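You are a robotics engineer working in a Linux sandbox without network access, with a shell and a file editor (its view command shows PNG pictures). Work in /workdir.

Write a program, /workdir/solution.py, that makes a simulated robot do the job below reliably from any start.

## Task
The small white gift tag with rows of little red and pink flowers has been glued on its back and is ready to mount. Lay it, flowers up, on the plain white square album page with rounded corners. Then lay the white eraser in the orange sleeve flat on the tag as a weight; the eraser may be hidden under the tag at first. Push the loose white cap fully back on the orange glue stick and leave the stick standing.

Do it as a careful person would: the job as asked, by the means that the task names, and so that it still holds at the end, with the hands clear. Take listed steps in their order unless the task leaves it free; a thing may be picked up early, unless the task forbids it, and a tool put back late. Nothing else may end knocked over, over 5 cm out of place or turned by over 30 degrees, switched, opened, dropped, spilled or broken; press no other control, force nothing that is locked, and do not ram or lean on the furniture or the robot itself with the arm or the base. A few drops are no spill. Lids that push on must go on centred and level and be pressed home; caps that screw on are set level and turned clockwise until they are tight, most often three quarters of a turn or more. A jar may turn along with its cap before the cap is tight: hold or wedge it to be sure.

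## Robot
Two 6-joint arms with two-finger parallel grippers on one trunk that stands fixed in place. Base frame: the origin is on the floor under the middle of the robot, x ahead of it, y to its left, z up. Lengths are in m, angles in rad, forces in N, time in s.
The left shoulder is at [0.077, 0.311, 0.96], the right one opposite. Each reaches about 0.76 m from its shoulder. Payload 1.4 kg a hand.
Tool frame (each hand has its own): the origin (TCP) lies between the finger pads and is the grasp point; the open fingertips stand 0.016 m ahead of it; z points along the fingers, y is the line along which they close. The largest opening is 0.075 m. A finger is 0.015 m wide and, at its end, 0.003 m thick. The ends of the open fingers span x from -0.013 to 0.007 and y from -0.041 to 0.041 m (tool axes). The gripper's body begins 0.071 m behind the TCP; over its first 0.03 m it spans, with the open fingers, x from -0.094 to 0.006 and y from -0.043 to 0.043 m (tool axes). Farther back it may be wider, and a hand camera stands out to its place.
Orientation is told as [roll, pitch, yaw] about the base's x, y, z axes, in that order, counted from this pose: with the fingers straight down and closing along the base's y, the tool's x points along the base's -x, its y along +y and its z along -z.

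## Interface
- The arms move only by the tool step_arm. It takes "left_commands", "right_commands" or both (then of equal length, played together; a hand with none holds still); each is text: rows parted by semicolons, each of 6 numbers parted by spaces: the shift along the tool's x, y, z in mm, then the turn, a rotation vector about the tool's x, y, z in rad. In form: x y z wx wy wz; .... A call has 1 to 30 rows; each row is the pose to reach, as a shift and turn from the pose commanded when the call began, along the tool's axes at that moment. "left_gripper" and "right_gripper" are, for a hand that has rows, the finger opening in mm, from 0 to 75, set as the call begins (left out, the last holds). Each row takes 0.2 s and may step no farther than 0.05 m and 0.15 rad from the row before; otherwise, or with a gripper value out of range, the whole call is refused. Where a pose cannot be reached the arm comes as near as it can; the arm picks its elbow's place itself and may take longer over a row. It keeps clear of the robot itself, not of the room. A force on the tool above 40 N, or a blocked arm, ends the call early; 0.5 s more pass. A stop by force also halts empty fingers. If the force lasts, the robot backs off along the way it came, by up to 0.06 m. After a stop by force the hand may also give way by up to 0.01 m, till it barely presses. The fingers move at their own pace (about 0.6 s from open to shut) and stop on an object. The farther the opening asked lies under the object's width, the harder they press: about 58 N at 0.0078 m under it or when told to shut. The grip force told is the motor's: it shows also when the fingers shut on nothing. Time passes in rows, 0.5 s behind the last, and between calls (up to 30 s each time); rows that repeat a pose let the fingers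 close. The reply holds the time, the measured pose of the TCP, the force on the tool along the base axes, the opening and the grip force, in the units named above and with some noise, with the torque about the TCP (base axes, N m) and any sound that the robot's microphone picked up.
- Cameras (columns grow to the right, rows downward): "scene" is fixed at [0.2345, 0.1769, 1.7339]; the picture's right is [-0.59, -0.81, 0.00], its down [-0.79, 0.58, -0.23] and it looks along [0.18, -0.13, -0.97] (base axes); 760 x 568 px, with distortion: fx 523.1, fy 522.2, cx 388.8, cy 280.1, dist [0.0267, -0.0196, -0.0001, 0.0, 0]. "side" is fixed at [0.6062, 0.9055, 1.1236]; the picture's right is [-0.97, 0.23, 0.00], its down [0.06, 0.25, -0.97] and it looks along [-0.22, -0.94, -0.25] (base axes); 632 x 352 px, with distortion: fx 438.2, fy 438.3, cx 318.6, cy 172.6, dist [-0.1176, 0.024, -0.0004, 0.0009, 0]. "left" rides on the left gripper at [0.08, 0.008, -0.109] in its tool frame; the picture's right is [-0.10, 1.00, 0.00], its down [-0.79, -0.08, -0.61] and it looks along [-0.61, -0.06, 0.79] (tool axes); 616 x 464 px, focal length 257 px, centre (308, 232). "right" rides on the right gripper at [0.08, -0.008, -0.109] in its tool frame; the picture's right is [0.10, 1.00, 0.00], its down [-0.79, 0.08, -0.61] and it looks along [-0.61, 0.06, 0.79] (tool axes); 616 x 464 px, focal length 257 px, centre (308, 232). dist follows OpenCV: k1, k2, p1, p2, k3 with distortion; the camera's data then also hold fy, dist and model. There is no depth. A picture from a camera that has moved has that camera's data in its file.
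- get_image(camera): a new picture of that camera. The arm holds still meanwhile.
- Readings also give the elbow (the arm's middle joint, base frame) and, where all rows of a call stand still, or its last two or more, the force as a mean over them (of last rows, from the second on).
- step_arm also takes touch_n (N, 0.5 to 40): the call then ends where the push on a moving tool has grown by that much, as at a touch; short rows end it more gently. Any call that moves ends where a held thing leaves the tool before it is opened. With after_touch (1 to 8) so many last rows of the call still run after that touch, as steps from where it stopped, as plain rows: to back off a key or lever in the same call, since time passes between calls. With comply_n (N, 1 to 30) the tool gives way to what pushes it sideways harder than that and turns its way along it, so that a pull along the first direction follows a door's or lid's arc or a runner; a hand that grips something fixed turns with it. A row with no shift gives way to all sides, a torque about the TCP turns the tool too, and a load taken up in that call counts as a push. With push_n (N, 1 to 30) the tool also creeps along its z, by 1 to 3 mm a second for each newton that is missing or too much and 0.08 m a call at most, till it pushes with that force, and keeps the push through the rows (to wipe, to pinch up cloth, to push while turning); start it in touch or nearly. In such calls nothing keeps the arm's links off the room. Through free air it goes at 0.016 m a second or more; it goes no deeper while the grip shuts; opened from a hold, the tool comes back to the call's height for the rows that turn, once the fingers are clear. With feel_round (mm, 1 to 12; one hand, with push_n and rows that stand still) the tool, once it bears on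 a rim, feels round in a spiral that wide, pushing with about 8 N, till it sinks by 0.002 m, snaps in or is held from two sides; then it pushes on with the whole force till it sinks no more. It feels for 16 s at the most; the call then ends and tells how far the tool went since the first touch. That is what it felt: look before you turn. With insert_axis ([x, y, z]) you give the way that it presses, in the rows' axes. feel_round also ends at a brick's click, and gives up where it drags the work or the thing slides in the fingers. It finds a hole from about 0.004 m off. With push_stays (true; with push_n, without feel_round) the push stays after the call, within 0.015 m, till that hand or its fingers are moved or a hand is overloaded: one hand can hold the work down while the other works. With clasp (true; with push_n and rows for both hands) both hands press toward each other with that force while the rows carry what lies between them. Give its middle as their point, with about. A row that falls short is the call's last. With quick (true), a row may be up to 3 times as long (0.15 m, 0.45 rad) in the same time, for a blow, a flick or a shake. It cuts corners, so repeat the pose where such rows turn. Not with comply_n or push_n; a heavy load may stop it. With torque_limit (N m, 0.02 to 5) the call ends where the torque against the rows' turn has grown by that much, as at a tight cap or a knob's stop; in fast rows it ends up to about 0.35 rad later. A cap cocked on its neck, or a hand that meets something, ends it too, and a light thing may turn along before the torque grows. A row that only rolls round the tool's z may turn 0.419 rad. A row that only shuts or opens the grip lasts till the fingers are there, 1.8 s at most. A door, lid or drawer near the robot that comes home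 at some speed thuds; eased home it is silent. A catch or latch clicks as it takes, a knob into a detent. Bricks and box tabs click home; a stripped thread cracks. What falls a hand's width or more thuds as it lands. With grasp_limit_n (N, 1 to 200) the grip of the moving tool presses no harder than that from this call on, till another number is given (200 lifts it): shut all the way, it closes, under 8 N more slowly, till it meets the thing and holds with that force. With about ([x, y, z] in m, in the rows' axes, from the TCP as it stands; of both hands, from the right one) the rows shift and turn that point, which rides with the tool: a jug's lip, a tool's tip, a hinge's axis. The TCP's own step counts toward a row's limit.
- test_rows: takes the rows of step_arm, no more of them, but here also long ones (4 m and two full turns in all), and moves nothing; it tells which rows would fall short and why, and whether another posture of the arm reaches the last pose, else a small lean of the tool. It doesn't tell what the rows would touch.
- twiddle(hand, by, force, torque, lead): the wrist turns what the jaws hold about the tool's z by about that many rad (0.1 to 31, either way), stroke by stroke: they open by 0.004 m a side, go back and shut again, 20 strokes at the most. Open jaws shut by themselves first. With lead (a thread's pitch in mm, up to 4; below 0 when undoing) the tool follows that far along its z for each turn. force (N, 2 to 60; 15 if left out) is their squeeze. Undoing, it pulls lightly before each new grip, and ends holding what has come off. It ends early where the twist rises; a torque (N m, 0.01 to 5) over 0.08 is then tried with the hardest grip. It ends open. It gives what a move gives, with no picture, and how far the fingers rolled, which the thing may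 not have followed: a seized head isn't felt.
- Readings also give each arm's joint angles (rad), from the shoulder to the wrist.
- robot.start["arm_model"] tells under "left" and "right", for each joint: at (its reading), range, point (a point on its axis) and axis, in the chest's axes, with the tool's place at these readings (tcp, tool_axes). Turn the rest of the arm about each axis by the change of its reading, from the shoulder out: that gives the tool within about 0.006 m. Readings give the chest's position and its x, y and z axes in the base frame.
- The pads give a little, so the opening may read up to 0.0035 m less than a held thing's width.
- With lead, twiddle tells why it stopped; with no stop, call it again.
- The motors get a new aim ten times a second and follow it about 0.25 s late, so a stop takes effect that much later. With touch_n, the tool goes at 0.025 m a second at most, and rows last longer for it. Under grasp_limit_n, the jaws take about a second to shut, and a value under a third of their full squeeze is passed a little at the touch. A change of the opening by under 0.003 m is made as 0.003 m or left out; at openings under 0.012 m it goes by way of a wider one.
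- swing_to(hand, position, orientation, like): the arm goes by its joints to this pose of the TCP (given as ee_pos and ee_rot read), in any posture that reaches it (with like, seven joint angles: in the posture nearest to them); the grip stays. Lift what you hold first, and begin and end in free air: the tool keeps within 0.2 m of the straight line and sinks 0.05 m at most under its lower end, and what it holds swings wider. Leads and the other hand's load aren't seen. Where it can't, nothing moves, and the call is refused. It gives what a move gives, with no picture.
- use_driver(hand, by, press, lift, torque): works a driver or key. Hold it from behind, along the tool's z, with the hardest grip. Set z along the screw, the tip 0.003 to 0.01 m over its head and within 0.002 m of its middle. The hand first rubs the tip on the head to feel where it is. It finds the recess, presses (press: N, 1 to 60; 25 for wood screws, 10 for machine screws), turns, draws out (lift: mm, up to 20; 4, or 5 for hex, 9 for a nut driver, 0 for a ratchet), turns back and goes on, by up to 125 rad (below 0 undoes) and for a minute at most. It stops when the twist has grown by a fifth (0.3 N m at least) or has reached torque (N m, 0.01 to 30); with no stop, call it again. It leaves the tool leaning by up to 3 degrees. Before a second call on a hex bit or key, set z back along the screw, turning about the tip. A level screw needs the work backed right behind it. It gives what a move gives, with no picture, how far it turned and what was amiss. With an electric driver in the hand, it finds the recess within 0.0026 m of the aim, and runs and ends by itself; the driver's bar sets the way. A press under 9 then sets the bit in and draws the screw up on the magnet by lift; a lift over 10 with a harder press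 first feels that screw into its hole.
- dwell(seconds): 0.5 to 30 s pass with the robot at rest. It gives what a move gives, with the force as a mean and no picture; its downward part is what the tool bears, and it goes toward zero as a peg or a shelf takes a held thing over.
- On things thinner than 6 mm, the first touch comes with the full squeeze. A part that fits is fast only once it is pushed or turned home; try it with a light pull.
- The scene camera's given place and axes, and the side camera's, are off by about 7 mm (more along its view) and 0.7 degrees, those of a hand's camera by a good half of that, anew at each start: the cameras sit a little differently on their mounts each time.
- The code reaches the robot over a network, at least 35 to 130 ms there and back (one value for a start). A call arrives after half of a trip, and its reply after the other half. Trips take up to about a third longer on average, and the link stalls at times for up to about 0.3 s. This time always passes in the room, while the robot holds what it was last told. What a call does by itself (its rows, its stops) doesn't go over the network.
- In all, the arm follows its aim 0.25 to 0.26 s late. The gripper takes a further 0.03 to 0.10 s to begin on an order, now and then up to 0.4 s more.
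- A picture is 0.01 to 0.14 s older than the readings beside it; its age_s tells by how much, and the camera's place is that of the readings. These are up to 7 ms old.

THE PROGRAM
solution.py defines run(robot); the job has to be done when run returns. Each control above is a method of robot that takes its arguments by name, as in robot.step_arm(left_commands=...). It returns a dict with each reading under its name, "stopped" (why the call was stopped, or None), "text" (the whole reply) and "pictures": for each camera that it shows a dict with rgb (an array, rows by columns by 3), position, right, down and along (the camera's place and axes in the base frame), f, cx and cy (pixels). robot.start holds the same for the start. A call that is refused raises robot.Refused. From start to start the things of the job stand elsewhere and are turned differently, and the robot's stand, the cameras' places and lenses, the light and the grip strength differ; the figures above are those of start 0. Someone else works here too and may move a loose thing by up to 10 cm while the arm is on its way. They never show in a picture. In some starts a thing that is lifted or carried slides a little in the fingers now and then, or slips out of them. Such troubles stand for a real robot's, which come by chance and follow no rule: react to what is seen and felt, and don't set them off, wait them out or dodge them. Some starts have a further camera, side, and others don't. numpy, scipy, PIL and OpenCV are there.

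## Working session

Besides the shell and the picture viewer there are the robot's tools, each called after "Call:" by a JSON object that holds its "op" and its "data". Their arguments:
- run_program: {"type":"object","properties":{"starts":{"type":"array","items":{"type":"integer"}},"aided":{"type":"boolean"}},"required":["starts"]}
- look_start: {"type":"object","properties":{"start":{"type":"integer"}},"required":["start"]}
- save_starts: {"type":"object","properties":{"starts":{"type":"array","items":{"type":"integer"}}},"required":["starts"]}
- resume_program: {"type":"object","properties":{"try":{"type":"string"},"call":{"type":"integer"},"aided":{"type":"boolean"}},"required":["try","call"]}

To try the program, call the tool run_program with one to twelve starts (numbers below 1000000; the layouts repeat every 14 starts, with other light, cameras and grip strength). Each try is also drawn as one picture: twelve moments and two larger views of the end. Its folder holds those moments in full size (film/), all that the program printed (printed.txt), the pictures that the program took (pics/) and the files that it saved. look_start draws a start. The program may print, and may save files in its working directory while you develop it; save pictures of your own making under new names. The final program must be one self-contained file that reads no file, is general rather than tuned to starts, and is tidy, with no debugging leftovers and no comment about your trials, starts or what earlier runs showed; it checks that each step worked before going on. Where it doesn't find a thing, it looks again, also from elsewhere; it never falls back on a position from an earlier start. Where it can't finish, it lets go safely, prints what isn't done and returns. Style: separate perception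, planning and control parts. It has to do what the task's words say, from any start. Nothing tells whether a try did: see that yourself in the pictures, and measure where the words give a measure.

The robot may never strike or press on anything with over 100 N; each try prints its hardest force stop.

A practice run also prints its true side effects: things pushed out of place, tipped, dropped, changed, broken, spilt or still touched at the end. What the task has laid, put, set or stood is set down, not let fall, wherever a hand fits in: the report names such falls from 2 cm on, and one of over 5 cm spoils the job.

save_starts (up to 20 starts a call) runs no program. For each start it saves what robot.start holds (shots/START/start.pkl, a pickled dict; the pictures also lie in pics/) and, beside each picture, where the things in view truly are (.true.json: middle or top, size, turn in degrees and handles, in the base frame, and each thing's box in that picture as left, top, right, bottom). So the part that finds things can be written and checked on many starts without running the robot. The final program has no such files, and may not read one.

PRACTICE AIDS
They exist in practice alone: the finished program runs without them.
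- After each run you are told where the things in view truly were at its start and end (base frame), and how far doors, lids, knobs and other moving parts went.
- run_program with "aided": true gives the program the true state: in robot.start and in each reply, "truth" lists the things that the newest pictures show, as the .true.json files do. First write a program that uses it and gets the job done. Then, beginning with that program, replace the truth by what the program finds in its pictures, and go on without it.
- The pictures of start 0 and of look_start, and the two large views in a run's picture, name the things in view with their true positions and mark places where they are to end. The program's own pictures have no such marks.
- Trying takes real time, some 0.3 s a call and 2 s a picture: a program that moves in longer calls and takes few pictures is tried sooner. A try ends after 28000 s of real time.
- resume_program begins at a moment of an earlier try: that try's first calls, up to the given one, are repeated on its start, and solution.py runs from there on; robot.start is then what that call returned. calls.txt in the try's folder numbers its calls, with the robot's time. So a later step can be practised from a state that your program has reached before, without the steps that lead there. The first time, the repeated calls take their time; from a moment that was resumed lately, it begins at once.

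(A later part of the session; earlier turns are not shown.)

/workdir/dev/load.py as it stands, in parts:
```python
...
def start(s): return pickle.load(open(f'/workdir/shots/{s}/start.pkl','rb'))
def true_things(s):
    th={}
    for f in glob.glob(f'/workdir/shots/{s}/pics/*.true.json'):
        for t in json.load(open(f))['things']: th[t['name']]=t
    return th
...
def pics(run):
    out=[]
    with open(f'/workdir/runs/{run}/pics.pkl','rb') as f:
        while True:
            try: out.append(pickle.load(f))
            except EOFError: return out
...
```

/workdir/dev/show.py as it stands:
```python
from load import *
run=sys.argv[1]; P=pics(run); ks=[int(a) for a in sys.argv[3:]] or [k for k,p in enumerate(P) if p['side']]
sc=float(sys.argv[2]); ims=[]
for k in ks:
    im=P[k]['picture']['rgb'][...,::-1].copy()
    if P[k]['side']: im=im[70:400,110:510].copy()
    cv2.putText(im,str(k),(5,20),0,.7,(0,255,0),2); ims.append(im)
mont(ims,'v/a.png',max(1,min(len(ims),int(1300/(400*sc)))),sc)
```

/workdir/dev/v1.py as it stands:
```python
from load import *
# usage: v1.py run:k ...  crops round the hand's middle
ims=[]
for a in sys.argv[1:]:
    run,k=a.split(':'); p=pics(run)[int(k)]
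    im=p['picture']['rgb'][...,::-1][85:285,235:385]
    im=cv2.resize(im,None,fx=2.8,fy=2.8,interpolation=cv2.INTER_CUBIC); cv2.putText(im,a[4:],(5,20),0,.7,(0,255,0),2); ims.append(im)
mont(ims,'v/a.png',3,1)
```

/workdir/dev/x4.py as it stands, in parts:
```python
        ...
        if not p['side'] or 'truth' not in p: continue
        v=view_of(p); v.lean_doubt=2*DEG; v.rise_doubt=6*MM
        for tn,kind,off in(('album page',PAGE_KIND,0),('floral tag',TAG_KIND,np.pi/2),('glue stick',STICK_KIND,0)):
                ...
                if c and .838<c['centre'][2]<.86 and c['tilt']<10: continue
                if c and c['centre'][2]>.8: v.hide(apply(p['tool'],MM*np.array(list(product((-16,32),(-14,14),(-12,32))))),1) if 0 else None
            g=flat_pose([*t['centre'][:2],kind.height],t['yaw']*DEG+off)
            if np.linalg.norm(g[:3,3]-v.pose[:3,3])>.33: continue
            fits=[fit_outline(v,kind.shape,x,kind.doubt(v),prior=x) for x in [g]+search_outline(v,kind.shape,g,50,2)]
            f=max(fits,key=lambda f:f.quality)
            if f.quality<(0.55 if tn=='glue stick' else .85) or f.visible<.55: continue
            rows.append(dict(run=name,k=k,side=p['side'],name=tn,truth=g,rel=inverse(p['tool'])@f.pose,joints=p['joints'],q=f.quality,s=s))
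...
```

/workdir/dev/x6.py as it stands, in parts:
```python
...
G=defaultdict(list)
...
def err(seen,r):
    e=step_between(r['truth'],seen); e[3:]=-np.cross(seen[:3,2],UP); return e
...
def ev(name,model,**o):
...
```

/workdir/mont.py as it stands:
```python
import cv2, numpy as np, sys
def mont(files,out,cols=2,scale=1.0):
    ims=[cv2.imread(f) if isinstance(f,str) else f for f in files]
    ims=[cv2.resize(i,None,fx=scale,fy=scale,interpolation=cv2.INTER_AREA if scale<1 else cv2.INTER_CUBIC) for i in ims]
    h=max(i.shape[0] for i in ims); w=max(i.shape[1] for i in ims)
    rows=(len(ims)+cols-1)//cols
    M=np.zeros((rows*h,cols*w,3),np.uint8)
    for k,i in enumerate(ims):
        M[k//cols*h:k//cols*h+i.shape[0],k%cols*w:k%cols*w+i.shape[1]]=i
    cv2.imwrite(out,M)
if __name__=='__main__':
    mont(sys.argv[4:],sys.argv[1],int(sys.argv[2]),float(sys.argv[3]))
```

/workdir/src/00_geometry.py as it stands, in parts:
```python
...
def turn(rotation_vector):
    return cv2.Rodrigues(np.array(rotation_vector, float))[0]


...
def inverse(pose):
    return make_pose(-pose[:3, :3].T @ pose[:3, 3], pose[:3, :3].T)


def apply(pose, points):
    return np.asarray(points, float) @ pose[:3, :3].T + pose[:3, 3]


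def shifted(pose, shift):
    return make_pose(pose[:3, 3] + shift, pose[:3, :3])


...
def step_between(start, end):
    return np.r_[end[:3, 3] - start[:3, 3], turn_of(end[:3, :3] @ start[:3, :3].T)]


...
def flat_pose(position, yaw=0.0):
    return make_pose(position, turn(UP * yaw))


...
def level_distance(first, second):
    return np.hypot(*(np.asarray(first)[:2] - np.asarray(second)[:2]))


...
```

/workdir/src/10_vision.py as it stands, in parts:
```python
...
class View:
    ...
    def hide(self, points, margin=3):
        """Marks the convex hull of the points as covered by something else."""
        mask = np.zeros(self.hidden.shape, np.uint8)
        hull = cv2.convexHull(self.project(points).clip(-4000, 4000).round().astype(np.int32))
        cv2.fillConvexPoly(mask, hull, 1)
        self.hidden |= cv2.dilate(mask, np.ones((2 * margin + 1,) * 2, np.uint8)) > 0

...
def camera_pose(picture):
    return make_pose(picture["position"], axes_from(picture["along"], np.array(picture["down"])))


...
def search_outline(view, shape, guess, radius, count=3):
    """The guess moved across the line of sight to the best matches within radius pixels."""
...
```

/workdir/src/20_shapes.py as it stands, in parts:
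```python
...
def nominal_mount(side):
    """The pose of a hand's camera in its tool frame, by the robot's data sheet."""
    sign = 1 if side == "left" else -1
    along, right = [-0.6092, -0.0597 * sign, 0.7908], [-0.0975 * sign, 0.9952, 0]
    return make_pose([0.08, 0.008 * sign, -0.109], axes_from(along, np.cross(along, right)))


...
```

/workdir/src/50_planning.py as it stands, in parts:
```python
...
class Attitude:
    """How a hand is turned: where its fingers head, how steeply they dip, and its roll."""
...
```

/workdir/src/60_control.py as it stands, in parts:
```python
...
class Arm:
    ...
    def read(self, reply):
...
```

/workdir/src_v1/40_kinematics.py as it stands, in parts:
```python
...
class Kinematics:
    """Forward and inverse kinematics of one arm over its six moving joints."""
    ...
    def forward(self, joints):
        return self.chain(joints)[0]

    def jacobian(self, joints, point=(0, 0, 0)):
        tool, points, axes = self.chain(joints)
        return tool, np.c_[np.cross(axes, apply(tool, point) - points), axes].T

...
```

```bash
cd /workdir; python3 - <<'E'
import re
s=open('dev/x4.py').read()
a=s.index("                if c and c['centre'][2]>.8:"); b=s.index("\n",a)
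s=s[:a]+"""                if 22*MM<p['opening']<26*MM:
                    held=inverse(Attitude(0,64*DEG).at([0,0],-1,28))@flat_pose([0,0,TABLE]); v.hide(apply(p['tool']@held,CAP_HULL),4)"""+s[b:]
s=s.replace("0.55 if tn","0.58 if tn").replace("f.visible<.55","f.visible<.5").replace("for x in [g]+search_outline(v,kind.shape,g,50,2)]","for x in [g]+search_outline(v,kind.shape,g,70,3)]").replace("v.rise_doubt=6*MM","v.rise_doubt=10*MM")
open('dev/x4.py','w').write(s)
E
python3 dev/x4.py | tail -1
cat > dev/x7.py <<'E'
exec(open('dev/x6.py').read().split("ev('a'")[0])
def model_d(K,rs,q=(.05,.1,.1,.3,.3,.3),qr=1*MM,R=(.1*MM,.15*DEG,.15*DEG),home=2*MM,sig=(.4,.4,.4,3,3,3),r0=20*MM,frame='base'):
    dq=np.zeros(9); C=np.diag(np.square(np.r_[np.array(sig)*DEG,[r0]*3]))
    def upd(H,miss,R):
        nonlocal dq,C
        g=C@H.T@np.linalg.inv(H@C@H.T+np.diag(np.square(R))); dq=dq+g@miss; C=C-g@H@C
    def A(j):
        if frame=='base': return np.eye(3)
        if frame=='arm': return turn(K.axes[0]*(j[0]-K.rest[0]))
        if frame=='tool': return K.forward(j)[:3,:3]
    upd(np.c_[K.jacobian(K.rest)[1][:3],A(K.rest)],np.zeros(3),[home]*3)
    P=lambda r: shifted(K.forward(r['joints']+dq[:6]),A(r['joints'])@dq[6:])
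    for r in rs:
        C=C+np.diag(np.square(np.r_[np.array(q)*DEG,0,0,qr]))
        seen=P(r)@r['rel']; e=err(seen,r)
        upd(np.c_[K.jacobian(r['joints']+dq[:6],r['rel'][:3,3])[1],np.r_[A(r['joints']),np.zeros((3,3))]][2:5],-e[2:5],R)
        yield e,err(P(r)@r['rel'],r)
if __name__=='__main__':
  ev('a',model_a); ev('b',model_b)
  for fr in('base','arm','tool'): ev('d '+fr,model_d,frame=fr)
  ev('d arm sig1',model_d,frame='arm',sig=(1,1,1,3,3,3))
  for m,o in((model_a,{}),(model_d,dict(frame='arm')),(model_d,dict(frame='base'))):
    for key in (('031_start7','right'),('031_start12','right'),):
      rs=G[key]; K=Kinematics(start(rs[0]['s']),key[1]); print(key)
      for r,(e,a) in list(zip(rs,m(K,rs,**o)))[:9]: print('  ',r['k'],'dip %.0f q %.2f'%(np.arcsin(-K.forward(r['joints'])[2,2])/DEG,r['q']),(e*np.r_[[1e3]*3,[57.3]*3])[:5].round(1))
E
python3 dev/x7.py
```

```text
032_start9 283
a 
  pred [[3.7, 3.7, 1.8, 0.5, 0.5], [7.7, 9.2, 6.5, 2.0, 1.9]] 
  change [[1.7, 2.3, 1.8, 0.5, 0.5], [7.8, 6.6, 6.5, 2.0, 1.9]] 
  after [[3.2, 3.2, 0.0, 0.0, 0.0], [7.6, 7.4, 0.0, 0.0, 0.0]]
b 
  pred [[7.1, 3.1, 1.4, 0.3, 0.4], [17.8, 7.2, 4.2, 1.0, 1.5]] 
  change [[1.7, 1.9, 1.4, 0.3, 0.4], [4.8, 4.6, 4.5, 1.2, 1.8]] 
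  after [[7.1, 2.8, 0.2, 0.0, 0.1], [18.0, 6.2, 0.6, 0.2, 0.4]]
d base 
  pred [[4.7, 5.0, 1.3, 0.3, 0.4], [9.2, 8.9, 4.2, 1.0, 1.6]] 
  change [[1.4, 2.0, 1.2, 0.3, 0.4], [4.7, 4.3, 3.9, 1.1, 1.8]] 
  after [[4.5, 4.3, 0.0, 0.0, 0.1], [9.2, 8.5, 0.2, 0.2, 0.3]]
d arm 
  pred [[3.5, 4.1, 1.3, 0.3, 0.4], [7.9, 9.3, 4.2, 1.0, 1.6]] 
  change [[1.6, 2.0, 1.2, 0.3, 0.4], [5.0, 5.8, 3.9, 1.1, 1.8]] 
  after [[3.3, 3.4, 0.0, 0.0, 0.1], [8.1, 8.8, 0.2, 0.2, 0.3]]
d tool 
  pred [[5.8, 4.6, 1.3, 0.3, 0.4], [26.9, 9.3, 5.1, 1.0, 1.6]] 
  change [[2.2, 2.0, 1.4, 0.3, 0.4], [8.4, 6.6, 5.1, 1.1, 1.8]] 
  after [[5.4, 4.1, 0.0, 0.0, 0.1], [25.4, 8.0, 0.2, 0.2, 0.4]]
d arm sig1 
  pred [[3.4, 4.1, 1.2, 0.3, 0.4], [8.8, 9.8, 4.1, 1.0, 1.6]] 
  change [[1.7, 2.0, 1.2, 0.3, 0.4], [4.9, 6.2, 4.1, 1.1, 1.8]] 
  after [[3.2, 3.5, 0.0, 0.0, 0.1], [9.4, 9.4, 0.2, 0.2, 0.3]]
('031_start7', 'right')
   18 dip 65 q 0.76 [19.2 -4.1 16.2 -0.2 -7. ]
   19 dip 60 q 0.81 [ 7.4 16.2 -0.7  2.2  0.1]
   20 dip 60 q 0.74 [ 8.8 12.6 -0.4 -0.1 -0. ]
   23 dip 60 q 0.74 [  2.2 -12.3  -0.8  -2.5   0.1]
   24 dip 38 q 0.64 [-2.1 -6.2 11.8 -0.9  0.3]
   25 dip 38 q 0.65 [-0.1 -4.1 -2.3  0.1  1.5]
   33 dip 60 q 0.63 [ 6.3 -2.1 -8.1  0.8 -2.1]
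   34 dip 61 q 0.73 [ 2.2 -3.7 -2.7 -0.1  0.4]
   35 dip 38 q 0.70 [-0.5 -6.3 11.  -1.   1.8]
('031_start12', 'right')
   18 dip 65 q 0.77 [10.3  6.7  7.8  1.5 -3.7]
   19 dip 60 q 0.70 [ 4.8  3.7 -0.9 -0.1  0.6]
   24 dip 37 q 0.67 [-1.5  7.3  8.9  1.3 -1.1]
   25 dip 34 q 0.66 [-3.7  4.1 -0.1 -0.3  0.2]
   34 dip 58 q 0.76 [ 0.1  5.3 -5.9 -0.5  0.5]
   35 dip 38 q 0.67 [-1.3  6.3  5.1  0.3 -0.2]
   36 dip 38 q 0.61 [-1.6  5.2 -0.4 -0.1 -0.3]
   37 dip 38 q 0.65 [-1.4  3.8  1.1  0.1  0. ]
('031_start7', 'right')
   18 dip 65 q 0.76 [19.2 -4.1 16.2 -0.2 -7. ]
   19 dip 60 q 0.81 [ 7.   8.6  6.6 -0.4 -0.4]
   20 dip 60 q 0.74 [10.6 15.1  0.2 -0.2  0. ]
   23 dip 60 q 0.74 [ 1.5 -3.8 -0.9  0.4  0.3]
   24 dip 38 q 0.64 [ 4.  -6.7  1.3 -1.5  0.4]
   25 dip 38 q 0.65 [ 6.6 -4.1 -2.1  0.1  1.6]
   33 dip 60 q 0.63 [12.5 -2.9  1.3 -0.1 -1.7]
   34 dip 61 q 0.73 [ 3.6 -2.6 -2.4 -0.1  0.1]
   35 dip 38 q 0.70 [ 7.2 -4.6 -0.8 -0.1  1.7]
('031_start12', 'right')
   18 dip 65 q 0.77 [10.3  6.7  7.8  1.5 -3.7]
   19 dip 60 q 0.70 [ 5.1  4.  -1.3  0.3  0.7]
   24 dip 37 q 0.67 [ 3.7  7.1  4.   0.6 -1.3]
   25 dip 34 q 0.66 [-1.8  4.3 -0.6 -0.2 -0. ]
   34 dip 58 q 0.76 [-2.1  5.4  0.7 -0.1  0.7]
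   35 dip 38 q 0.67 [ 0.8  5.8  0.5 -0.1 -0.2]
   36 dip 38 q 0.61 [-0.1  5.4 -0.3 -0.1 -0.3]
   37 dip 38 q 0.65 [-0.6  4.1  0.9  0.1 -0. ]
('031_start7', 'right')
   18 dip 65 q 0.76 [19.2 -4.1 16.2 -0.2 -7. ]
   19 dip 60 q 0.81 [ 7.4  7.5  6.6 -0.4 -0.4]
   20 dip 60 q 0.74 [11.1 13.5  0.2 -0.2  0. ]
   23 dip 60 q 0.74 [ 0.6  6.9 -0.9  0.4  0.3]
   24 dip 38 q 0.64 [ 3.2  4.2  1.3 -1.5  0.4]
   25 dip 38 q 0.65 [ 5.1  6.6 -2.1  0.1  1.6]
   33 dip 60 q 0.63 [10.9  7.7  1.3 -0.1 -1.7]
   34 dip 61 q 0.73 [ 2.   8.  -2.4 -0.1  0.1]
   35 dip 38 q 0.70 [ 5.6  6.4 -0.8 -0.1  1.7]
('031_start12', 'right')
   18 dip 65 q 0.77 [10.3  6.7  7.8  1.5 -3.7]
   19 dip 60 q 0.70 [ 4.9  4.8 -1.3  0.3  0.7]
   24 dip 37 q 0.67 [ 4.1  6.   4.   0.6 -1.3]
   25 dip 34 q 0.66 [-1.4  3.1 -0.6 -0.2 -0. ]
   34 dip 58 q 0.76 [-1.8  4.3  0.7 -0.1  0.7]
   35 dip 38 q 0.67 [ 1.2  4.7  0.5 -0.1 -0.2]
   36 dip 38 q 0.61 [ 0.3  4.2 -0.3 -0.1 -0.3]
   37 dip 38 q 0.65 [-0.2  3.   0.9  0.1 -0. ]
```

```bash
cd /workdir; sed 's/array//g' runs/031_start7/dev.txt | awk '/PIC 40 right/{f=1} f' | cut -c1-150 | head -75; python3 dev/v1.py 031_start7:40 031_start7:41 031_start7:42 031_start7:43 031_start7:47 031_start7:48
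```

```text
    PIC 40 right
    neck [0.22, 0.41, 0.49, 0.68, 0.68, 0.68, 0.53, 0.47, 0.47]
RES   depth -1.0 tilt [-0.87 -0.94  0.  ]  ((0.858, 1), 0)
    r t 142.4 p [ 508.6 -345.3  848.9] lag [-4.7  0.7 -9.8] lead [ 1. 19.  3.  9.  1. -0.] F [-3.   0.3  2.4] w 24.1 g 26.7  
    PIC 41 right
    neck [0.22, 0.35, 0.38, 0.39, 0.48, 0.48, 0.48, 0.47, 0.47]
RES   depth 2.5 tilt [-6.28 -0.12  0.  ]  ((0.853, 2), 0)
    r t 144.5 p [ 511.3 -345.2  848.1] lag [ -9.5   0.9 -19.8] lead [ 1. 38.  9. 12.  3.  0.] F [-5.3  0.   4.9] w 24.1 g 27.0  
    PIC 42 right
    neck [0.32, 0.36, 0.37, 0.37, 0.44, 0.43, 0.43, 0.45, 0.48]
RES   depth 15.5 tilt [-4.21  0.98  0.  ]  ((0.853, 1), 2)
    r t 146.6 p [ 510.4 -345.3  847.4] lag [-18.2   1.  -25.8] lead [-2. 39. 25. 25.  0. -1.] F [-0.8  0.1  7.5] w 24.1 g 26.7  
    PIC 43 right
    neck [0.18, 0.22, 0.35, 0.35, 0.46, 0.46, 0.62, 0.62, 0.53]
RES   depth 8.5 tilt [-1.4   0.22  0.  ]  ((0.853, 1), 1)
    r t 148.6 p [ 508.9 -345.5  845.7] lag [-34.2   2.9 -39.8] lead [-0. 58. 43. 56.  1. -1.] F [-2.9  0.7 10.5] w 24.1 g 27.0  
    PIC 44 right
    neck [0.23, 0.23, 0.38, 0.38, 0.48, 0.48, 0.6, 0.59, 0.51]
RES   depth 8.3 tilt [-1.93 -0.07  0.  ]  ((0.852, 1), 1)
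    r t 150.7 p [ 507.8 -345.2  844.2] lag [-47.    4.1 -50.3] lead [-2. 76. 52. 84. -2.  1.] F [-1.9  0.2 14.2] w 24.1 g 26.1  
    PIC 45 right
    neck [0.19, 0.24, 0.39, 0.39, 0.49, 0.49, 0.58, 0.46, 0.52]
RES   depth 8.3 tilt [-1.65 -0.03  0.  ]  ((0.852, 1), 0)
    r t 152.7 p [ 507.1 -345.3  842.9] lag [-61.2   5.8 -59.8] lead [ -0.  91.  66. 112.  -0.   2.] F [ 1.3 -0.1 17.7] w 24.1 g 26.6  
    PIC 46 right
    neck [0.17, 0.22, 0.37, 0.38, 0.48, 0.48, 0.62, 0.61, 0.49]
RES   depth 8.2 tilt [-1.45 -0.1   0.  ]  ((0.852, 1), 0)
    r t 154.8 p [ 505.  -344.8  841.1] lag [-73.5   6.8 -67.9] lead [ -1. 110.  72. 139.  -2.   1.] F [ 0.2 -0.4 19.8] w 24.1 g 26.7  
    PIC 47 right
    neck [0.23, 0.33, 0.38, 0.38, 0.46, 0.46, 0.61, 0.46, 0.39]
RES   depth 8.1 tilt [-1.49 -0.13  0.  ]  ((0.852, 1), 1)
    r t 156.8 p [ 501.3 -344.7  837.4] lag [-85.6   8.6 -73.4] lead [ -0. 119.  91. 150.  -2.   2.] F [-1.   0.9 22.8] w 24.1 g 27.2  
    PIC 48 right
    neck [0.27, 0.35, 0.39, 0.39, 0.39, 0.45, 0.45, 0.36, 0.52]
RES   depth 16.9 tilt [-6.36  0.92  0.  ]  ((0.851, 4), 1)
    r t 158.9 p [ 505.4 -345.3  843. ] lag [-44.6   4.1 -51.2] lead [-1. 80. 50. 75. -1. -1.] F [-1.5  0.2 15.6] w 24.1 g 26.7  
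    PIC 49 right
    neck [0.12, 0.21, 0.19, 0.24, 0.24, 0.23, 0.21, 0.56, 0.58]
RES   depth 14.5 tilt [-1.92  1.13  0.  ]  ((0.851, 7), 0)
    r t 160.9 p [ 508.6 -346.4  847.9] lag [ -4.4   0.  -12.5] lead [ 0. 25.  6.  1.  2. -3.] F [-5.5  1.6  2.6] w 24.1 g 26.5  
    r t 162.6 p [ 503.9 -346.2  839.6] lag [ 0.3 -0.2 -4.2] lead [ 0. 10.  1. -7.  1. -2.] F [-2.1  0.8  0.6] w 46.1 g 0.0  
    r t 164.8 p [ 503.4 -345.8  889.3] lag [ 1.9 -0.5  7.9] lead [ -1. -13.  -8.   4.  -1.   1.] F [-0.2  0.  -1.7] w 46.1 g 0.1  
    r t 165.7 p [ 468.3 -342.8  898.1] lag [-0.5  0.1  1.9] lead [  0. -12.  11. -10.   0.   1.] F [ 5.9 -0.6  1.1] w 46.1 g 0.1  
    PIC 50 right
    fits capped glue stick [(0.44, 1.0, 1), (0.44, 1.0, 1), (0.26, 1.0, 1)]
    fits capped glue stick [(0.2, 0.26, 0), (0.19, 1.0, 0), (0.19, 0.32, 0)]
    r t 167.4 p [ 269.6 -470.7  997.8] lag [0.4 0.7 2.2] lead [ 0. -5. -4.  2. -3.  4.] F [-1.4  2.4 -2.1] w 46.1 g 0.0  
    PIC 51 scene
    fits capped glue stick [(0.47, 1.0, 1), (0.31, 1.0, 0), (0.28, 1.0, 0)]
    r t 169.2 p [ 365.6 -252.   899.4] lag [-1.4 -0.9  0.6] lead [  1. -10.   7.  -2.   3. -10.] F [2.4 0.2 2.5] w 46.1 g 0.1  
    PIC 52 right
    fits capped glue stick [(0.12, 1.0, 0), (0.08, 0.8, 0), (0.03, 1.0, 0)]
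    fits capped glue stick [(0.22, 1.0, 0), (0.22, 1.0, 0), (0.21, 0.75, 0)]
    r t 170.6 p [ 465.8 -319.6  903.7] lag [-1.7  0.2 -3.7] lead [ -2.  17. -15.  25.  -5.   4.] F [-7.6  0.8 -1.5] w 46.1 g 0.0  
    PIC 53 right
    fits capped glue stick [(0.47, 1.0, 1), (0.28, 0.92, 1), (0.09, 1.0, 0)]
    fits capped glue stick [(0.22, 1.0, 0), (0.21, 1.0, 0), (0.2, 0.97, 0)]
    r t 172.4 p [ 596.5 -398.4  903.2] lag [-0.5  0.4 -3.2] lead [-2. 10. -9. 11. -6.  6.] F [-10.2   2.5  -1.9] w 46.1 g 0.0  
    PIC 54 right
    fits capped glue stick [(0.07, 0.91, 0), (0.06, 0.91, 0), (0.05, 1.0, 0)]
    fits capped glue stick [(0.18, 1.0, 0), (0.17, 0.84, 0), (0.16, 0.92, 0)]
    r t 174.0 p [ 419.4 -299.8  896.9] lag [ 0.5 -0.3  3.1] lead [  2. -14.   8. -10.   6.  -2.] F [7.2 0.2 0. ] w 46.1 g 0.1  
    PIC 55 right
    fits capped glue stick [(0.46, 0.76, 1), (0.46, 0.76, 1), (0.02, 1.0, 0)]
    fits capped glue stick [(0.22, 1.0, 0), (0.2, 1.0, 0), (0.19, 1.0, 0)]
    r t 175.6 p [ 386.2 -148.3  898.6] lag [0.  0.3 1.4] lead [ 3. -1. -5.  5.  2. -9.] F [-0.8 -0.4 -0.5] w 46.1 g 0.0  
    PIC 56 right
    fits capped glue stick [(0.07, 0.84, 0), (0.06, 1.0, 0), (0.01, 1.0, 0)]
    fits capped glue stick [(0.3, 1.0, 0), (0.24, 1.0, 0), (0.23, 1.0, 0)]
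    r t 177.4 p [ 398.9 -423.8  898.3] lag [-0.7  0.6  1.7] lead [-2. -8.  3.  0. -3. 13.] F [ 5.4 -1.1  1.1] w 46.1 g 0.0  
    PIC 57 right
    fits capped glue stick [(0.08, 0.84, 0), (0.05, 1.0, 0), (0.02, 0.71, 0)]
    fits capped glue stick [(0.29, 0.89, 0), (0.26, 0.96, 0), (0.21, 1.0, 0)]
    r t 179.6 p [316.7 -42.7 903.1] lag [-2.2 -2.9 -3.1] lead [  4.   0.   9.   4.   5. -17.] F [-0.7 -1.5 -0.2] w 46.1 g 0.0  
    PIC 58 right
```

View /workdir/v/a.png

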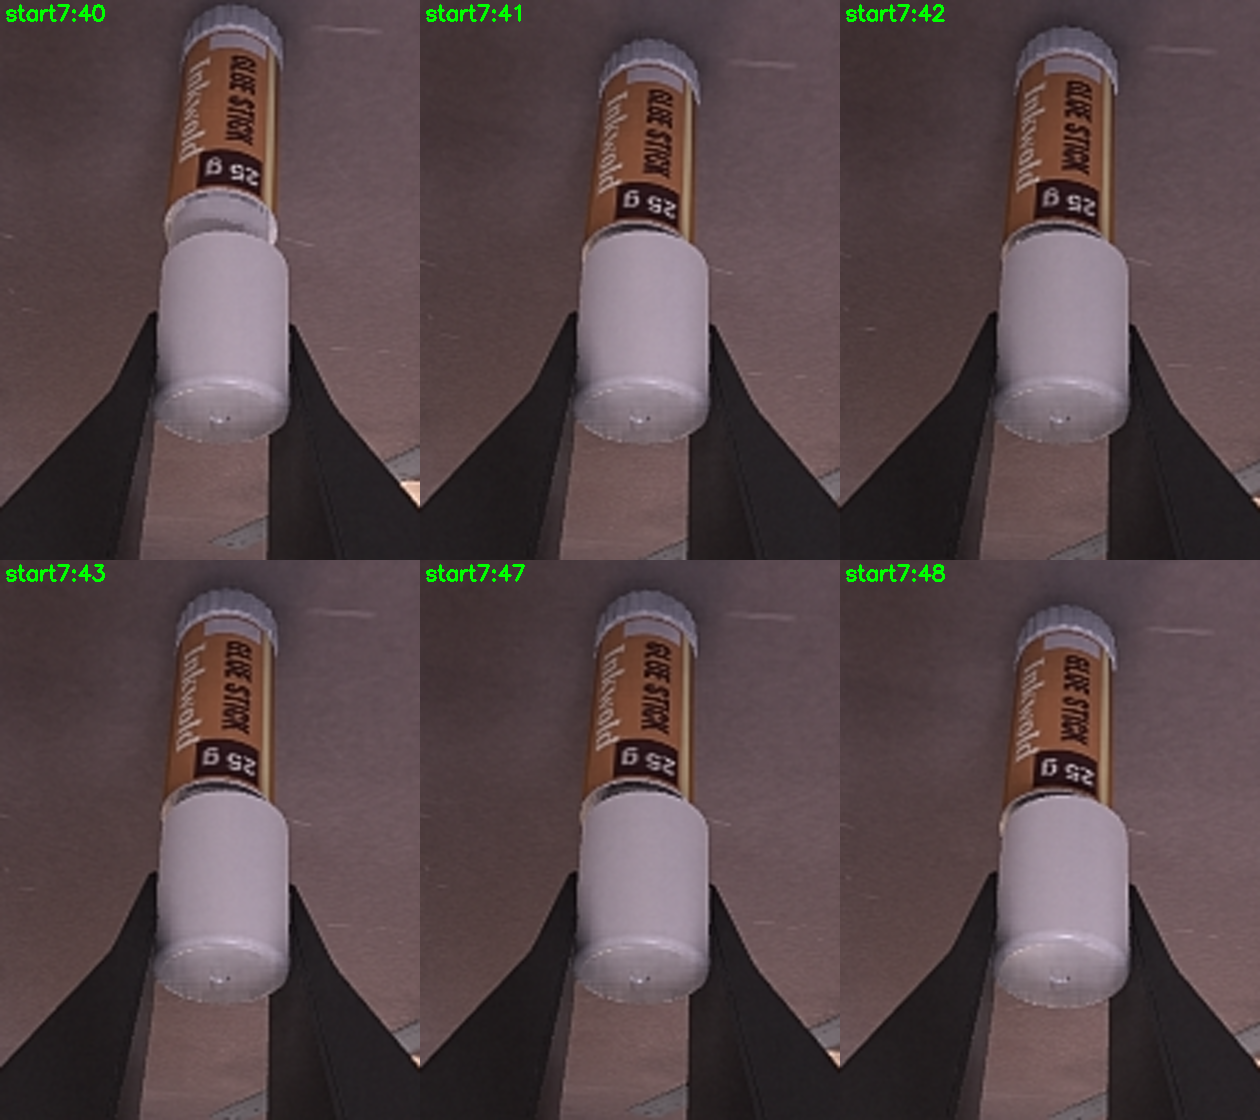

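```bash
cd /workdir; sed 's/array//g' runs/031_start8/dev.txt | awk '/move the cap/{f=1} f' | cut -c1-150 | head -32; sed 's/array//g' runs/031_start8/dev.txt | grep -B12 -m1 "move the cap" | cut -c1-150; python3 dev/show.py 031_start8 1.0 19 20 21
```

```text
  plan move the cap score 0.25 [(63, 66)]
    r t 76.4 p [ 488.9 -204.8  818.7] lag [-1.9  0.5 -5.6] lead [ 1. 12.  3. -4. -3. -0.] F [-1.1  0.3  2.2] w 46.0 g 0.1  
    PIC 21 right
    fits cap [(0.31, 1.0, 1), (0.3, 1.0, 1), (0.24, 1.0, 1)]
    fits cap [(0.31, 1.0, 1), (0.3, 1.0, 1), (0.25, 1.0, 1)]
    confirm 0.25 1.0 [ -4.28 -10.32  11.25]
RES TROUBLE the cap is no longer in its place tag[575,98,761]-64/0 page[571,95,760]118/0 eraser[575,98,767]-62/0 stick[464,-254,803]128/0 cap[490,-200
    r t 78.3 p [ 488.5 -204.9  837.6] lag [3.3 0.6 8.9] lead [  0. -15. -10.   9.   0.   0.] F [-0.2  0.4 -1.7] w 46.0 g 0.1  
    r t 79.2 p [ 488.6 -204.9  837.6] lag [3.2 0.6 8.9] lead [  1. -15. -12.  10.   2.   0.] F [ 0.5  0.9 -2. ] w 46.0 g 0.1  
    PIC 22 scene
    fits glue stick [(0.35, 1.0, 0), (0.3, 1.0, 0), (0.29, 1.0, 0)]
    fits cap [(0.51, 1.0, 1), (0.51, 1.0, 1), (0.49, 1.0, 1)]
    r t 81.6 p [ 488.5 -205.4  899.2] lag [1.7 0.8 8.7] lead [  1. -15.  -9.   7.   0.   1.] F [-0.8 -0.7 -2.6] w 46.0 g 0.0  
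    r t 82.8 p [ 426.  -257.7  897.9] lag [-1.7 -1.5  2.1] lead [ -1. -12.   6.   3.   6.   3.] F [7.  1.7 0.9] w 46.0 g 0.1  
    PIC 23 right
    fits glue stick [(0.69, 1.0, 1), (0.69, 1.0, 1), (0.69, 1.0, 1)]
    level rise 5.8 lean [ 0.86 -2.18  0.  ]
    r t 84.3 p [ 270.6 -468.9  994.9] lag [-0.6 -1.1  5.1] lead [ -5. -12.  -9.   7.  -2. -12.] F [ 1.   0.1 -2. ] w 46.0 g 0.0  
    PIC 24 scene
    fits cap [(0.84, 1.0, 1), (0.84, 1.0, 1), (0.69, 1.0, 1)]
    r t 86.0 p [ 451.1 -206.4  905.7] lag [-2.1 -0.1 -5.7] lead [ 2. 12.  3.  1.  1.  0.] F [-3.6 -1.8  0.6] w 46.0 g 0.0  
    PIC 25 right
    fits cap [(0.84, 1.0, 1), (0.84, 1.0, 1), (0.17, 1.0, 1)]
    level rise 5.4 lean [ 0.86 -2.18  0.  ]
  plan move the cap score 0.25 [(62, 66)]
    r t 90.4 p [ 489.4 -205.2  818.7] lag [-1.9 -0.9 -5.7] lead [-3. 11.  6. -6. -6. -7.] F [-1.1  0.5  3. ] w 46.0 g 0.1  
    PIC 26 right
    fits cap [(0.31, 1.0, 1), (0.31, 1.0, 1), (0.24, 1.0, 1)]
    fits cap [(0.31, 1.0, 1), (0.3, 1.0, 1), (0.25, 1.0, 1)]
    confirm 0.23 1.0 [-3.45 -8.06 10.07]
RES TROUBLE the cap is no longer in its place tag[575,98,761]-64/0 page[571,95,760]118/0 eraser[575,98,767]-62/0 stick[464,-254,803]128/0 cap[490,-200
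    r t 92.4 p [ 488.6 -205.   837.5] lag [3.7 0.3 9.1] lead [ -2. -14. -13.  10.  -3.   0.] F [-1.1  0.4 -1.8] w 46.0 g 0.1  
    fits cap [(0.84, 1.0, 1), (0.84, 1.0, 1), (0.7, 1.0, 1)]
    r t 68.9 p [ 270.3 -470.5 1000.1] lag [-0.3  0.5 -0.1] lead [-1.  4. -3.  6. -4. -3.] F [-1.8  0.5 -0.6] w 46.0 g 0.0  
    PIC 18 scene
    fits glue stick [(0.61, 1.0, 0), (0.61, 1.0, 0), (0.47, 1.0, 0)]
    r t 70.7 p [ 423.9 -254.1  904.3] lag [-2.1  0.1 -4.3] lead [-0.  6.  9. -4. -2. -0.] F [ 1.  -1.3  2.6] w 46.0 g 0.0  
    PIC 19 right
    fits glue stick [(0.76, 1.0, 1), (0.38, 1.0, 0), (0.26, 1.0, 1)]
    level rise 6.6 lean [ 0.98 -2.27  0.  ]
    r t 72.0 p [ 447.8 -207.   901.5] lag [ 1.2  0.4 -1.5] lead [  2.  13. -13.   8.   3.  -0.] F [-6.8 -2.5 -1. ] w 46.0 g 0.0  
    PIC 20 right
    fits cap [(0.84, 1.0, 1), (0.84, 1.0, 1), (0.84, 1.0, 1)]
    level rise 6.1 lean [ 0.98 -2.27  0.  ]
  plan move the cap score 0.25 [(63, 66)]
```

View /workdir/v/a.png

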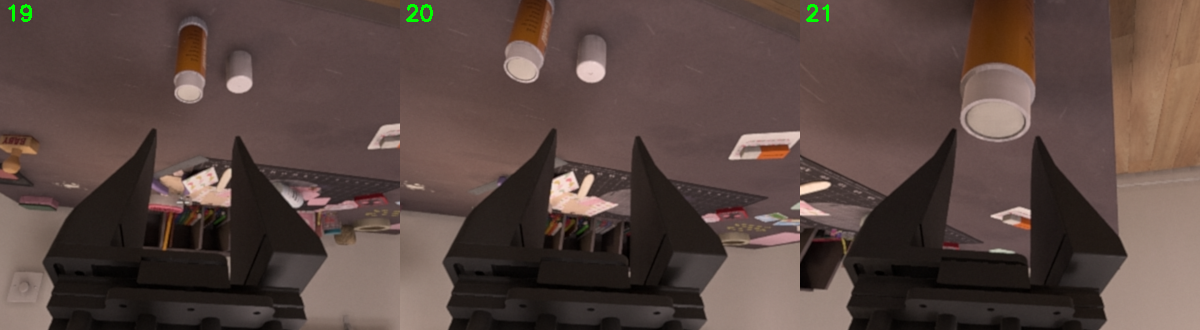

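```bash
cd /workdir; python3 - <<'E'
import sys; sys.path.insert(0,'dev')
from load import *
for s in range(14):
    T=true_things(s); st=start(s); c=lambda n:np.array(T[n]['centre'][:2])
    KL,KR=Kinematics(st,'left'),Kinematics(st,'right')
    print(s,'tag',c('floral tag'),'page',c('album page'),'stick',c('glue stick'),'cap',c('glue stick cap'),'stick-cap %.0f page-stick %.0f page-cap %.0f page-tag %.0f'%tuple(1e3*level_distance(c(a),c(b)) for a,b in(('glue stick','glue stick cap'),('album page','glue stick'),('album page','glue stick cap'),('album page','floral tag'))),
      'page-tag',c('album page')-c('floral tag'),'stick-cap',c('glue stick')-c('glue stick cap'))
print(KL.base,KR.base,KL.low,KL.high)
E
cat dev/t16.py
```

```text
0 tag [0.55 0.26] page [ 0.5 -0. ] stick [ 0.56 -0.09] cap [ 0.49 -0.15] stick-cap 98 page-stick 103 page-cap 146 page-tag 268 page-tag [-0.05 -0.26] stick-cap [0.07 0.06]
1 tag [0.5  0.26] page [ 0.46 -0.01] stick [ 0.48 -0.24] cap [ 0.44 -0.15] stick-cap 95 page-stick 223 page-cap 138 page-tag 276 page-tag [-0.03 -0.27] stick-cap [ 0.04 -0.09]
2 tag [0.5  0.26] page [0.59 0.1 ] stick [ 0.6  -0.16] cap [ 0.44 -0.15] stick-cap 156 page-stick 267 page-cap 298 page-tag 182 page-tag [ 0.09 -0.16] stick-cap [ 0.16 -0.01]
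3 tag [0.5  0.26] page [0.53 0.08] stick [ 0.54 -0.12] cap [ 0.44 -0.15] stick-cap 107 page-stick 200 page-cap 244 page-tag 187 page-tag [ 0.03 -0.18] stick-cap [0.1  0.03]
4 tag [0.5  0.21] page [ 0.59 -0.08] stick [ 0.45 -0.33] cap [ 0.44 -0.2 ] stick-cap 127 page-stick 282 page-cap 191 page-tag 300 page-tag [ 0.09 -0.29] stick-cap [ 0.01 -0.13]
5 tag [0.5  0.21] page [0.45 0.01] stick [ 0.59 -0.2 ] cap [ 0.44 -0.2 ] stick-cap 151 page-stick 247 page-cap 208 page-tag 207 page-tag [-0.05 -0.2 ] stick-cap [0.15 0.  ]
6 tag [0.5  0.26] page [ 0.53 -0.04] stick [ 0.6  -0.13] cap [ 0.44 -0.15] stick-cap 164 page-stick 120 page-cap 144 page-tag 300 page-tag [ 0.03 -0.3 ] stick-cap [0.16 0.02]
7 tag [0.5  0.21] page [0.45 0.03] stick [ 0.52 -0.34] cap [ 0.44 -0.2 ] stick-cap 162 page-stick 378 page-cap 228 page-tag 190 page-tag [-0.05 -0.18] stick-cap [ 0.08 -0.14]
8 tag [0.55 0.21] page [0.57 0.1 ] stick [ 0.46 -0.25] cap [ 0.49 -0.2 ] stick-cap 60 page-stick 365 page-cap 306 page-tag 117 page-tag [ 0.02 -0.11] stick-cap [-0.03 -0.05]
9 tag [0.45 0.26] page [0.5  0.02] stick [ 0.45 -0.13] cap [ 0.39 -0.15] stick-cap 60 page-stick 152 page-cap 199 page-tag 249 page-tag [ 0.05 -0.24] stick-cap [0.05 0.02]
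10 tag [0.5  0.21] page [ 0.48 -0.05] stick [ 0.49 -0.26] cap [ 0.44 -0.2 ] stick-cap 77 page-stick 209 page-cap 157 page-tag 260 page-tag [-0.02 -0.26] stick-cap [ 0.05 -0.06]
11 tag [0.5  0.21] page [0.52 0.03] stick [ 0.62 -0.23] cap [ 0.44 -0.2 ] stick-cap 184 page-stick 279 page-cap 248 page-tag 178 page-tag [ 0.02 -0.18] stick-cap [ 0.18 -0.03]
12 tag [0.55 0.21] page [ 0.67 -0.01] stick [ 0.54 -0.14] cap [ 0.49 -0.2 ] stick-cap 78 page-stick 189 page-cap 267 page-tag 250 page-tag [ 0.12 -0.22] stick-cap [0.05 0.06]
13 tag [0.5  0.21] page [0.56 0.06] stick [ 0.61 -0.21] cap [ 0.44 -0.2 ] stick-cap 170 page-stick 274 page-cap 288 page-tag 160 page-tag [ 0.06 -0.15] stick-cap [ 0.17 -0.01]
[0.06 0.3  0.92] [ 0.06 -0.3   0.92] [-2.58 -1.54  0.03 -1.54  0.03 -2.06] [3.02 2.06 3.05 1.54 3.11 2.06]
from load import *
for s in map(int,sys.argv[1:]):
    st=start(s); T=true_things(s); kin=Kinematics(st,'left')
    g=lambda n:np.array(T[n]['centre'])
    page=flat_pose(g('album page'),T['album page']['yaw']*DEG if abs(T['album page']['yaw'])>7 else T['album page']['yaw'])
    pl=Planner(kin,[(g('glue stick'),NECK_TOP),(g('glue stick cap'),CAP_HEIGHT)])
    print(s,'page',page[:3,3],T['album page']['yaw'],'outward',pl.outward(page)/DEG,'reach',level_distance(page[:3,3],kin.base))
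    for yaw in range(-80,50,10):
        row=[]
        for dip in (26,31,40,50):
            p=Pinch(yaw*DEG,dip*DEG); poses=[p.laying(page,30),p.laying(page),p.tip_at(page[:3,3],-45,10)]
            js=[kin.posture(q) for q in poses]; j=min(js,key=lambda a:a[1])
            row.append('%5.2f %5.1f'%(j[1],clearance(poses,TAG_OPENING,pl.obstacles)*1e3))
        print(yaw,' | '.join(row),j[0])
print(kin.low,kin.high)
```

```bash
cd /workdir; for s in 4 8; do sed 's/array//g' runs/032_start$s/dev.txt | awk '/lay the tag/{f=1} f' | cut -c1-130 | head -18; done
```

```text
  plan lay the tag score 0.63 [(300, 31)]
    l t 26.6 p [569.6 -54.5 816.4] lag [-2.1 -3.  -5.5] lead [  3.  14. -11.   8. -10.  -4.] F [-4.   3.1  1.5] w 0.0 g 11.6  
    PIC 6 left
    fits album page [(0.7, 0.87, 1), (0.7, 0.87, 1), (0.61, 0.67, 1)]
    fits album page [(0.95, 0.87, 1), (0.71, 0.87, 1)]
    level rise 7.0 lean [-0.45 -1.32  0.  ]
  track album page [-1.26 15.3   0.   -0.   -0.   -0.58]
  plan lay the tag score 0.73 [(360, 31)]
    l t 30.2 p [565.9 -77.7 798. ] lag [-2.1 -0.1 -5.6] lead [  4.  16. -10.   2.  11.   8.] F [-4.3  6.7  2.3] w 0.0 g 11.6  
    PIC 7 left
    fits album page [(0.99, 0.58, 1), (0.99, 0.58, 1), (0.98, 0.6, 1)]
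    level rise 7.2 lean [-0.98 -1.94  0.01]
  track album page [ 5.95  1.63  0.    0.    0.   90.08]
    l t 31.8 p [572.9 -79.3 792.6] lag [ -1.6   4.8 -15.2] lead [ -5.  20.   6.  -1. -10.  -0.] F [-4.5  4.4  3.7] w 0.0 g 11.7  
    PIC 8 left
RES down p [572.9 -79.3 792.6] lag [ -1.6   4.8 -15.2] ([0.594, -0.08, 0.773], 29, [0.76, 0.785]) ([0.591, -0.08, 0.76], 0, [0.76,
    l t 33.2 p [572.1 -78.3 788.5] lag [ -0.8   3.8 -11.1] lead [ -5.  14.   3.   2. -11.   1.] F [-3.3  3.8  1.6] w 8.0 g 0.0  
    PIC 9 left
  plan lay the tag score 0.83 [(388, 31)]
    l t 22.7 p [531.1  73.7 814.8] lag [-1.3 -0.6 -3.1] lead [ 4. 12. -7.  4. 10.  7.] F [-4.9  8.1  2.7] w 0.0 g 20.7  
    PIC 6 left
    fits album page [(0.91, 0.73, 1), (0.91, 0.73, 1), (0.84, 0.8, 1)]
    level rise -1.9 lean [-5.54  0.81  0.05]
  track album page [ 6.03 -7.27  0.    0.   -0.    0.43]
  plan lay the tag score 0.82 [(388, 31)]
    l t 24.8 p [553.4  74.4 796.6] lag [ 1.6  2.9 -2.7] lead [ -4.  10.   3. -23.  11. -13.] F [-4.6  4.2  1.6] w 0.0 g 21.0  
    PIC 7 left
    fits album page [(0.98, 0.47, 1), (0.97, 0.57, 1), (0.97, 0.57, 1)]
    level rise -2.1 lean [-5.75  0.46  0.04]
  track album page [ 1.13  2.52  0.   -0.    0.    0.6 ]
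    l t 26.4 p [555.6  75.1 792. ] lag [ -2.2   7.  -14.4] lead [-8. 26.  2.  4. -7. -1.] F [-3.2  1.5  3.1] w 0.0 g 21.2  
    PIC 8 left
RES down p [555.6  75.1 792. ] lag [ -2.2   7.  -14.4] ([0.579, 0.096, 0.772], 27, [0.76, 0.783]) ([0.574, 0.097, 0.76], 0, [0.76,
    l t 27.8 p [553.4  76.9 784.2] lag [ 0.   5.2 -6.6] lead [-9. 10.  1.  3. -7. -0.] F [-3.6  2.4  2.4] w 8.1 g 0.1  
    PIC 9 left
RES open p [553.4  76.9 784.2] lag [ 0.   5.2 -6.6] ([0.578, 0.097, 0.766], 13, [0.76, 0.772]) ([0.574, 0.097, 0.76], 0, [0.76, 0.
```

```bash
cd /workdir; cat > dev/x8.py <<'E'
from load import *
big=[];n=0
for run in sorted(glob.glob('runs/03[012]_start*')):
    name=run[5:]; s=int(name.split('start')[1]); P=pics(name); st=start(s)
    K={side:Kinematics(st,side) for side in('left','right')}
    for k,p in enumerate(P):
        if not p['side']: continue
        cam=K[p['side']].forward(p['joints'])@nominal_mount(p['side']); d=step_between(cam,camera_pose(p['picture']))*np.r_[[1e3]*3,[57.3]*3]; n+=1
        big.append((np.linalg.norm(d[:3]),name,k,d.round(1)))
big.sort(key=lambda b:-b[0]); print(n,np.percentile([b[0] for b in big],[50,80,90,95,99]))
for b in big[:14]: print(*b[1:])
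E
python3 dev/x8.py
```

```text
580 [1.38 1.68 1.83 1.99 2.73]
031_start7 66 [ 2.2 -5.   1.1  0.   0.  -0.6]
031_start4 8 [ 0.9  0.3 -4.6 -0.2  0.3  0.1]
031_start4 9 [ 2.3 -1.6 -2.8 -0.7 -0.4 -0. ]
031_start8 8 [-1.3 -1.9  1.9 -0.   0.1  0. ]
031_start7 72 [ 0.8 -2.5  1.3  0.  -0.  -0.4]
031_start13 18 [-0.  -2.3  1.7 -0.1  0.1 -0.5]
031_start8 9 [-0.4 -1.3  2.4 -0.1 -0.1  0. ]
031_start7 74 [-2.1 -1.3 -0.9 -0.4  0.4  0.1]
031_start4 32 [-0.4 -1.7 -2.  -0.1  0.1  0.1]
031_start11 23 [-0.5 -1.1  2.1 -0.   0.  -0.1]
031_start10 10 [-1.2  1.2 -1.7 -0.1  0.1  0.1]
032_start2 1 [-1.2 -1.2 -1.7 -0.1  0.1  0.1]
031_start7 60 [ 0.4 -1.9  1.1  0.1  0.  -0.3]
030_start2 22 [-0.6  0.5  2.1 -0.   0.   0. ]
```

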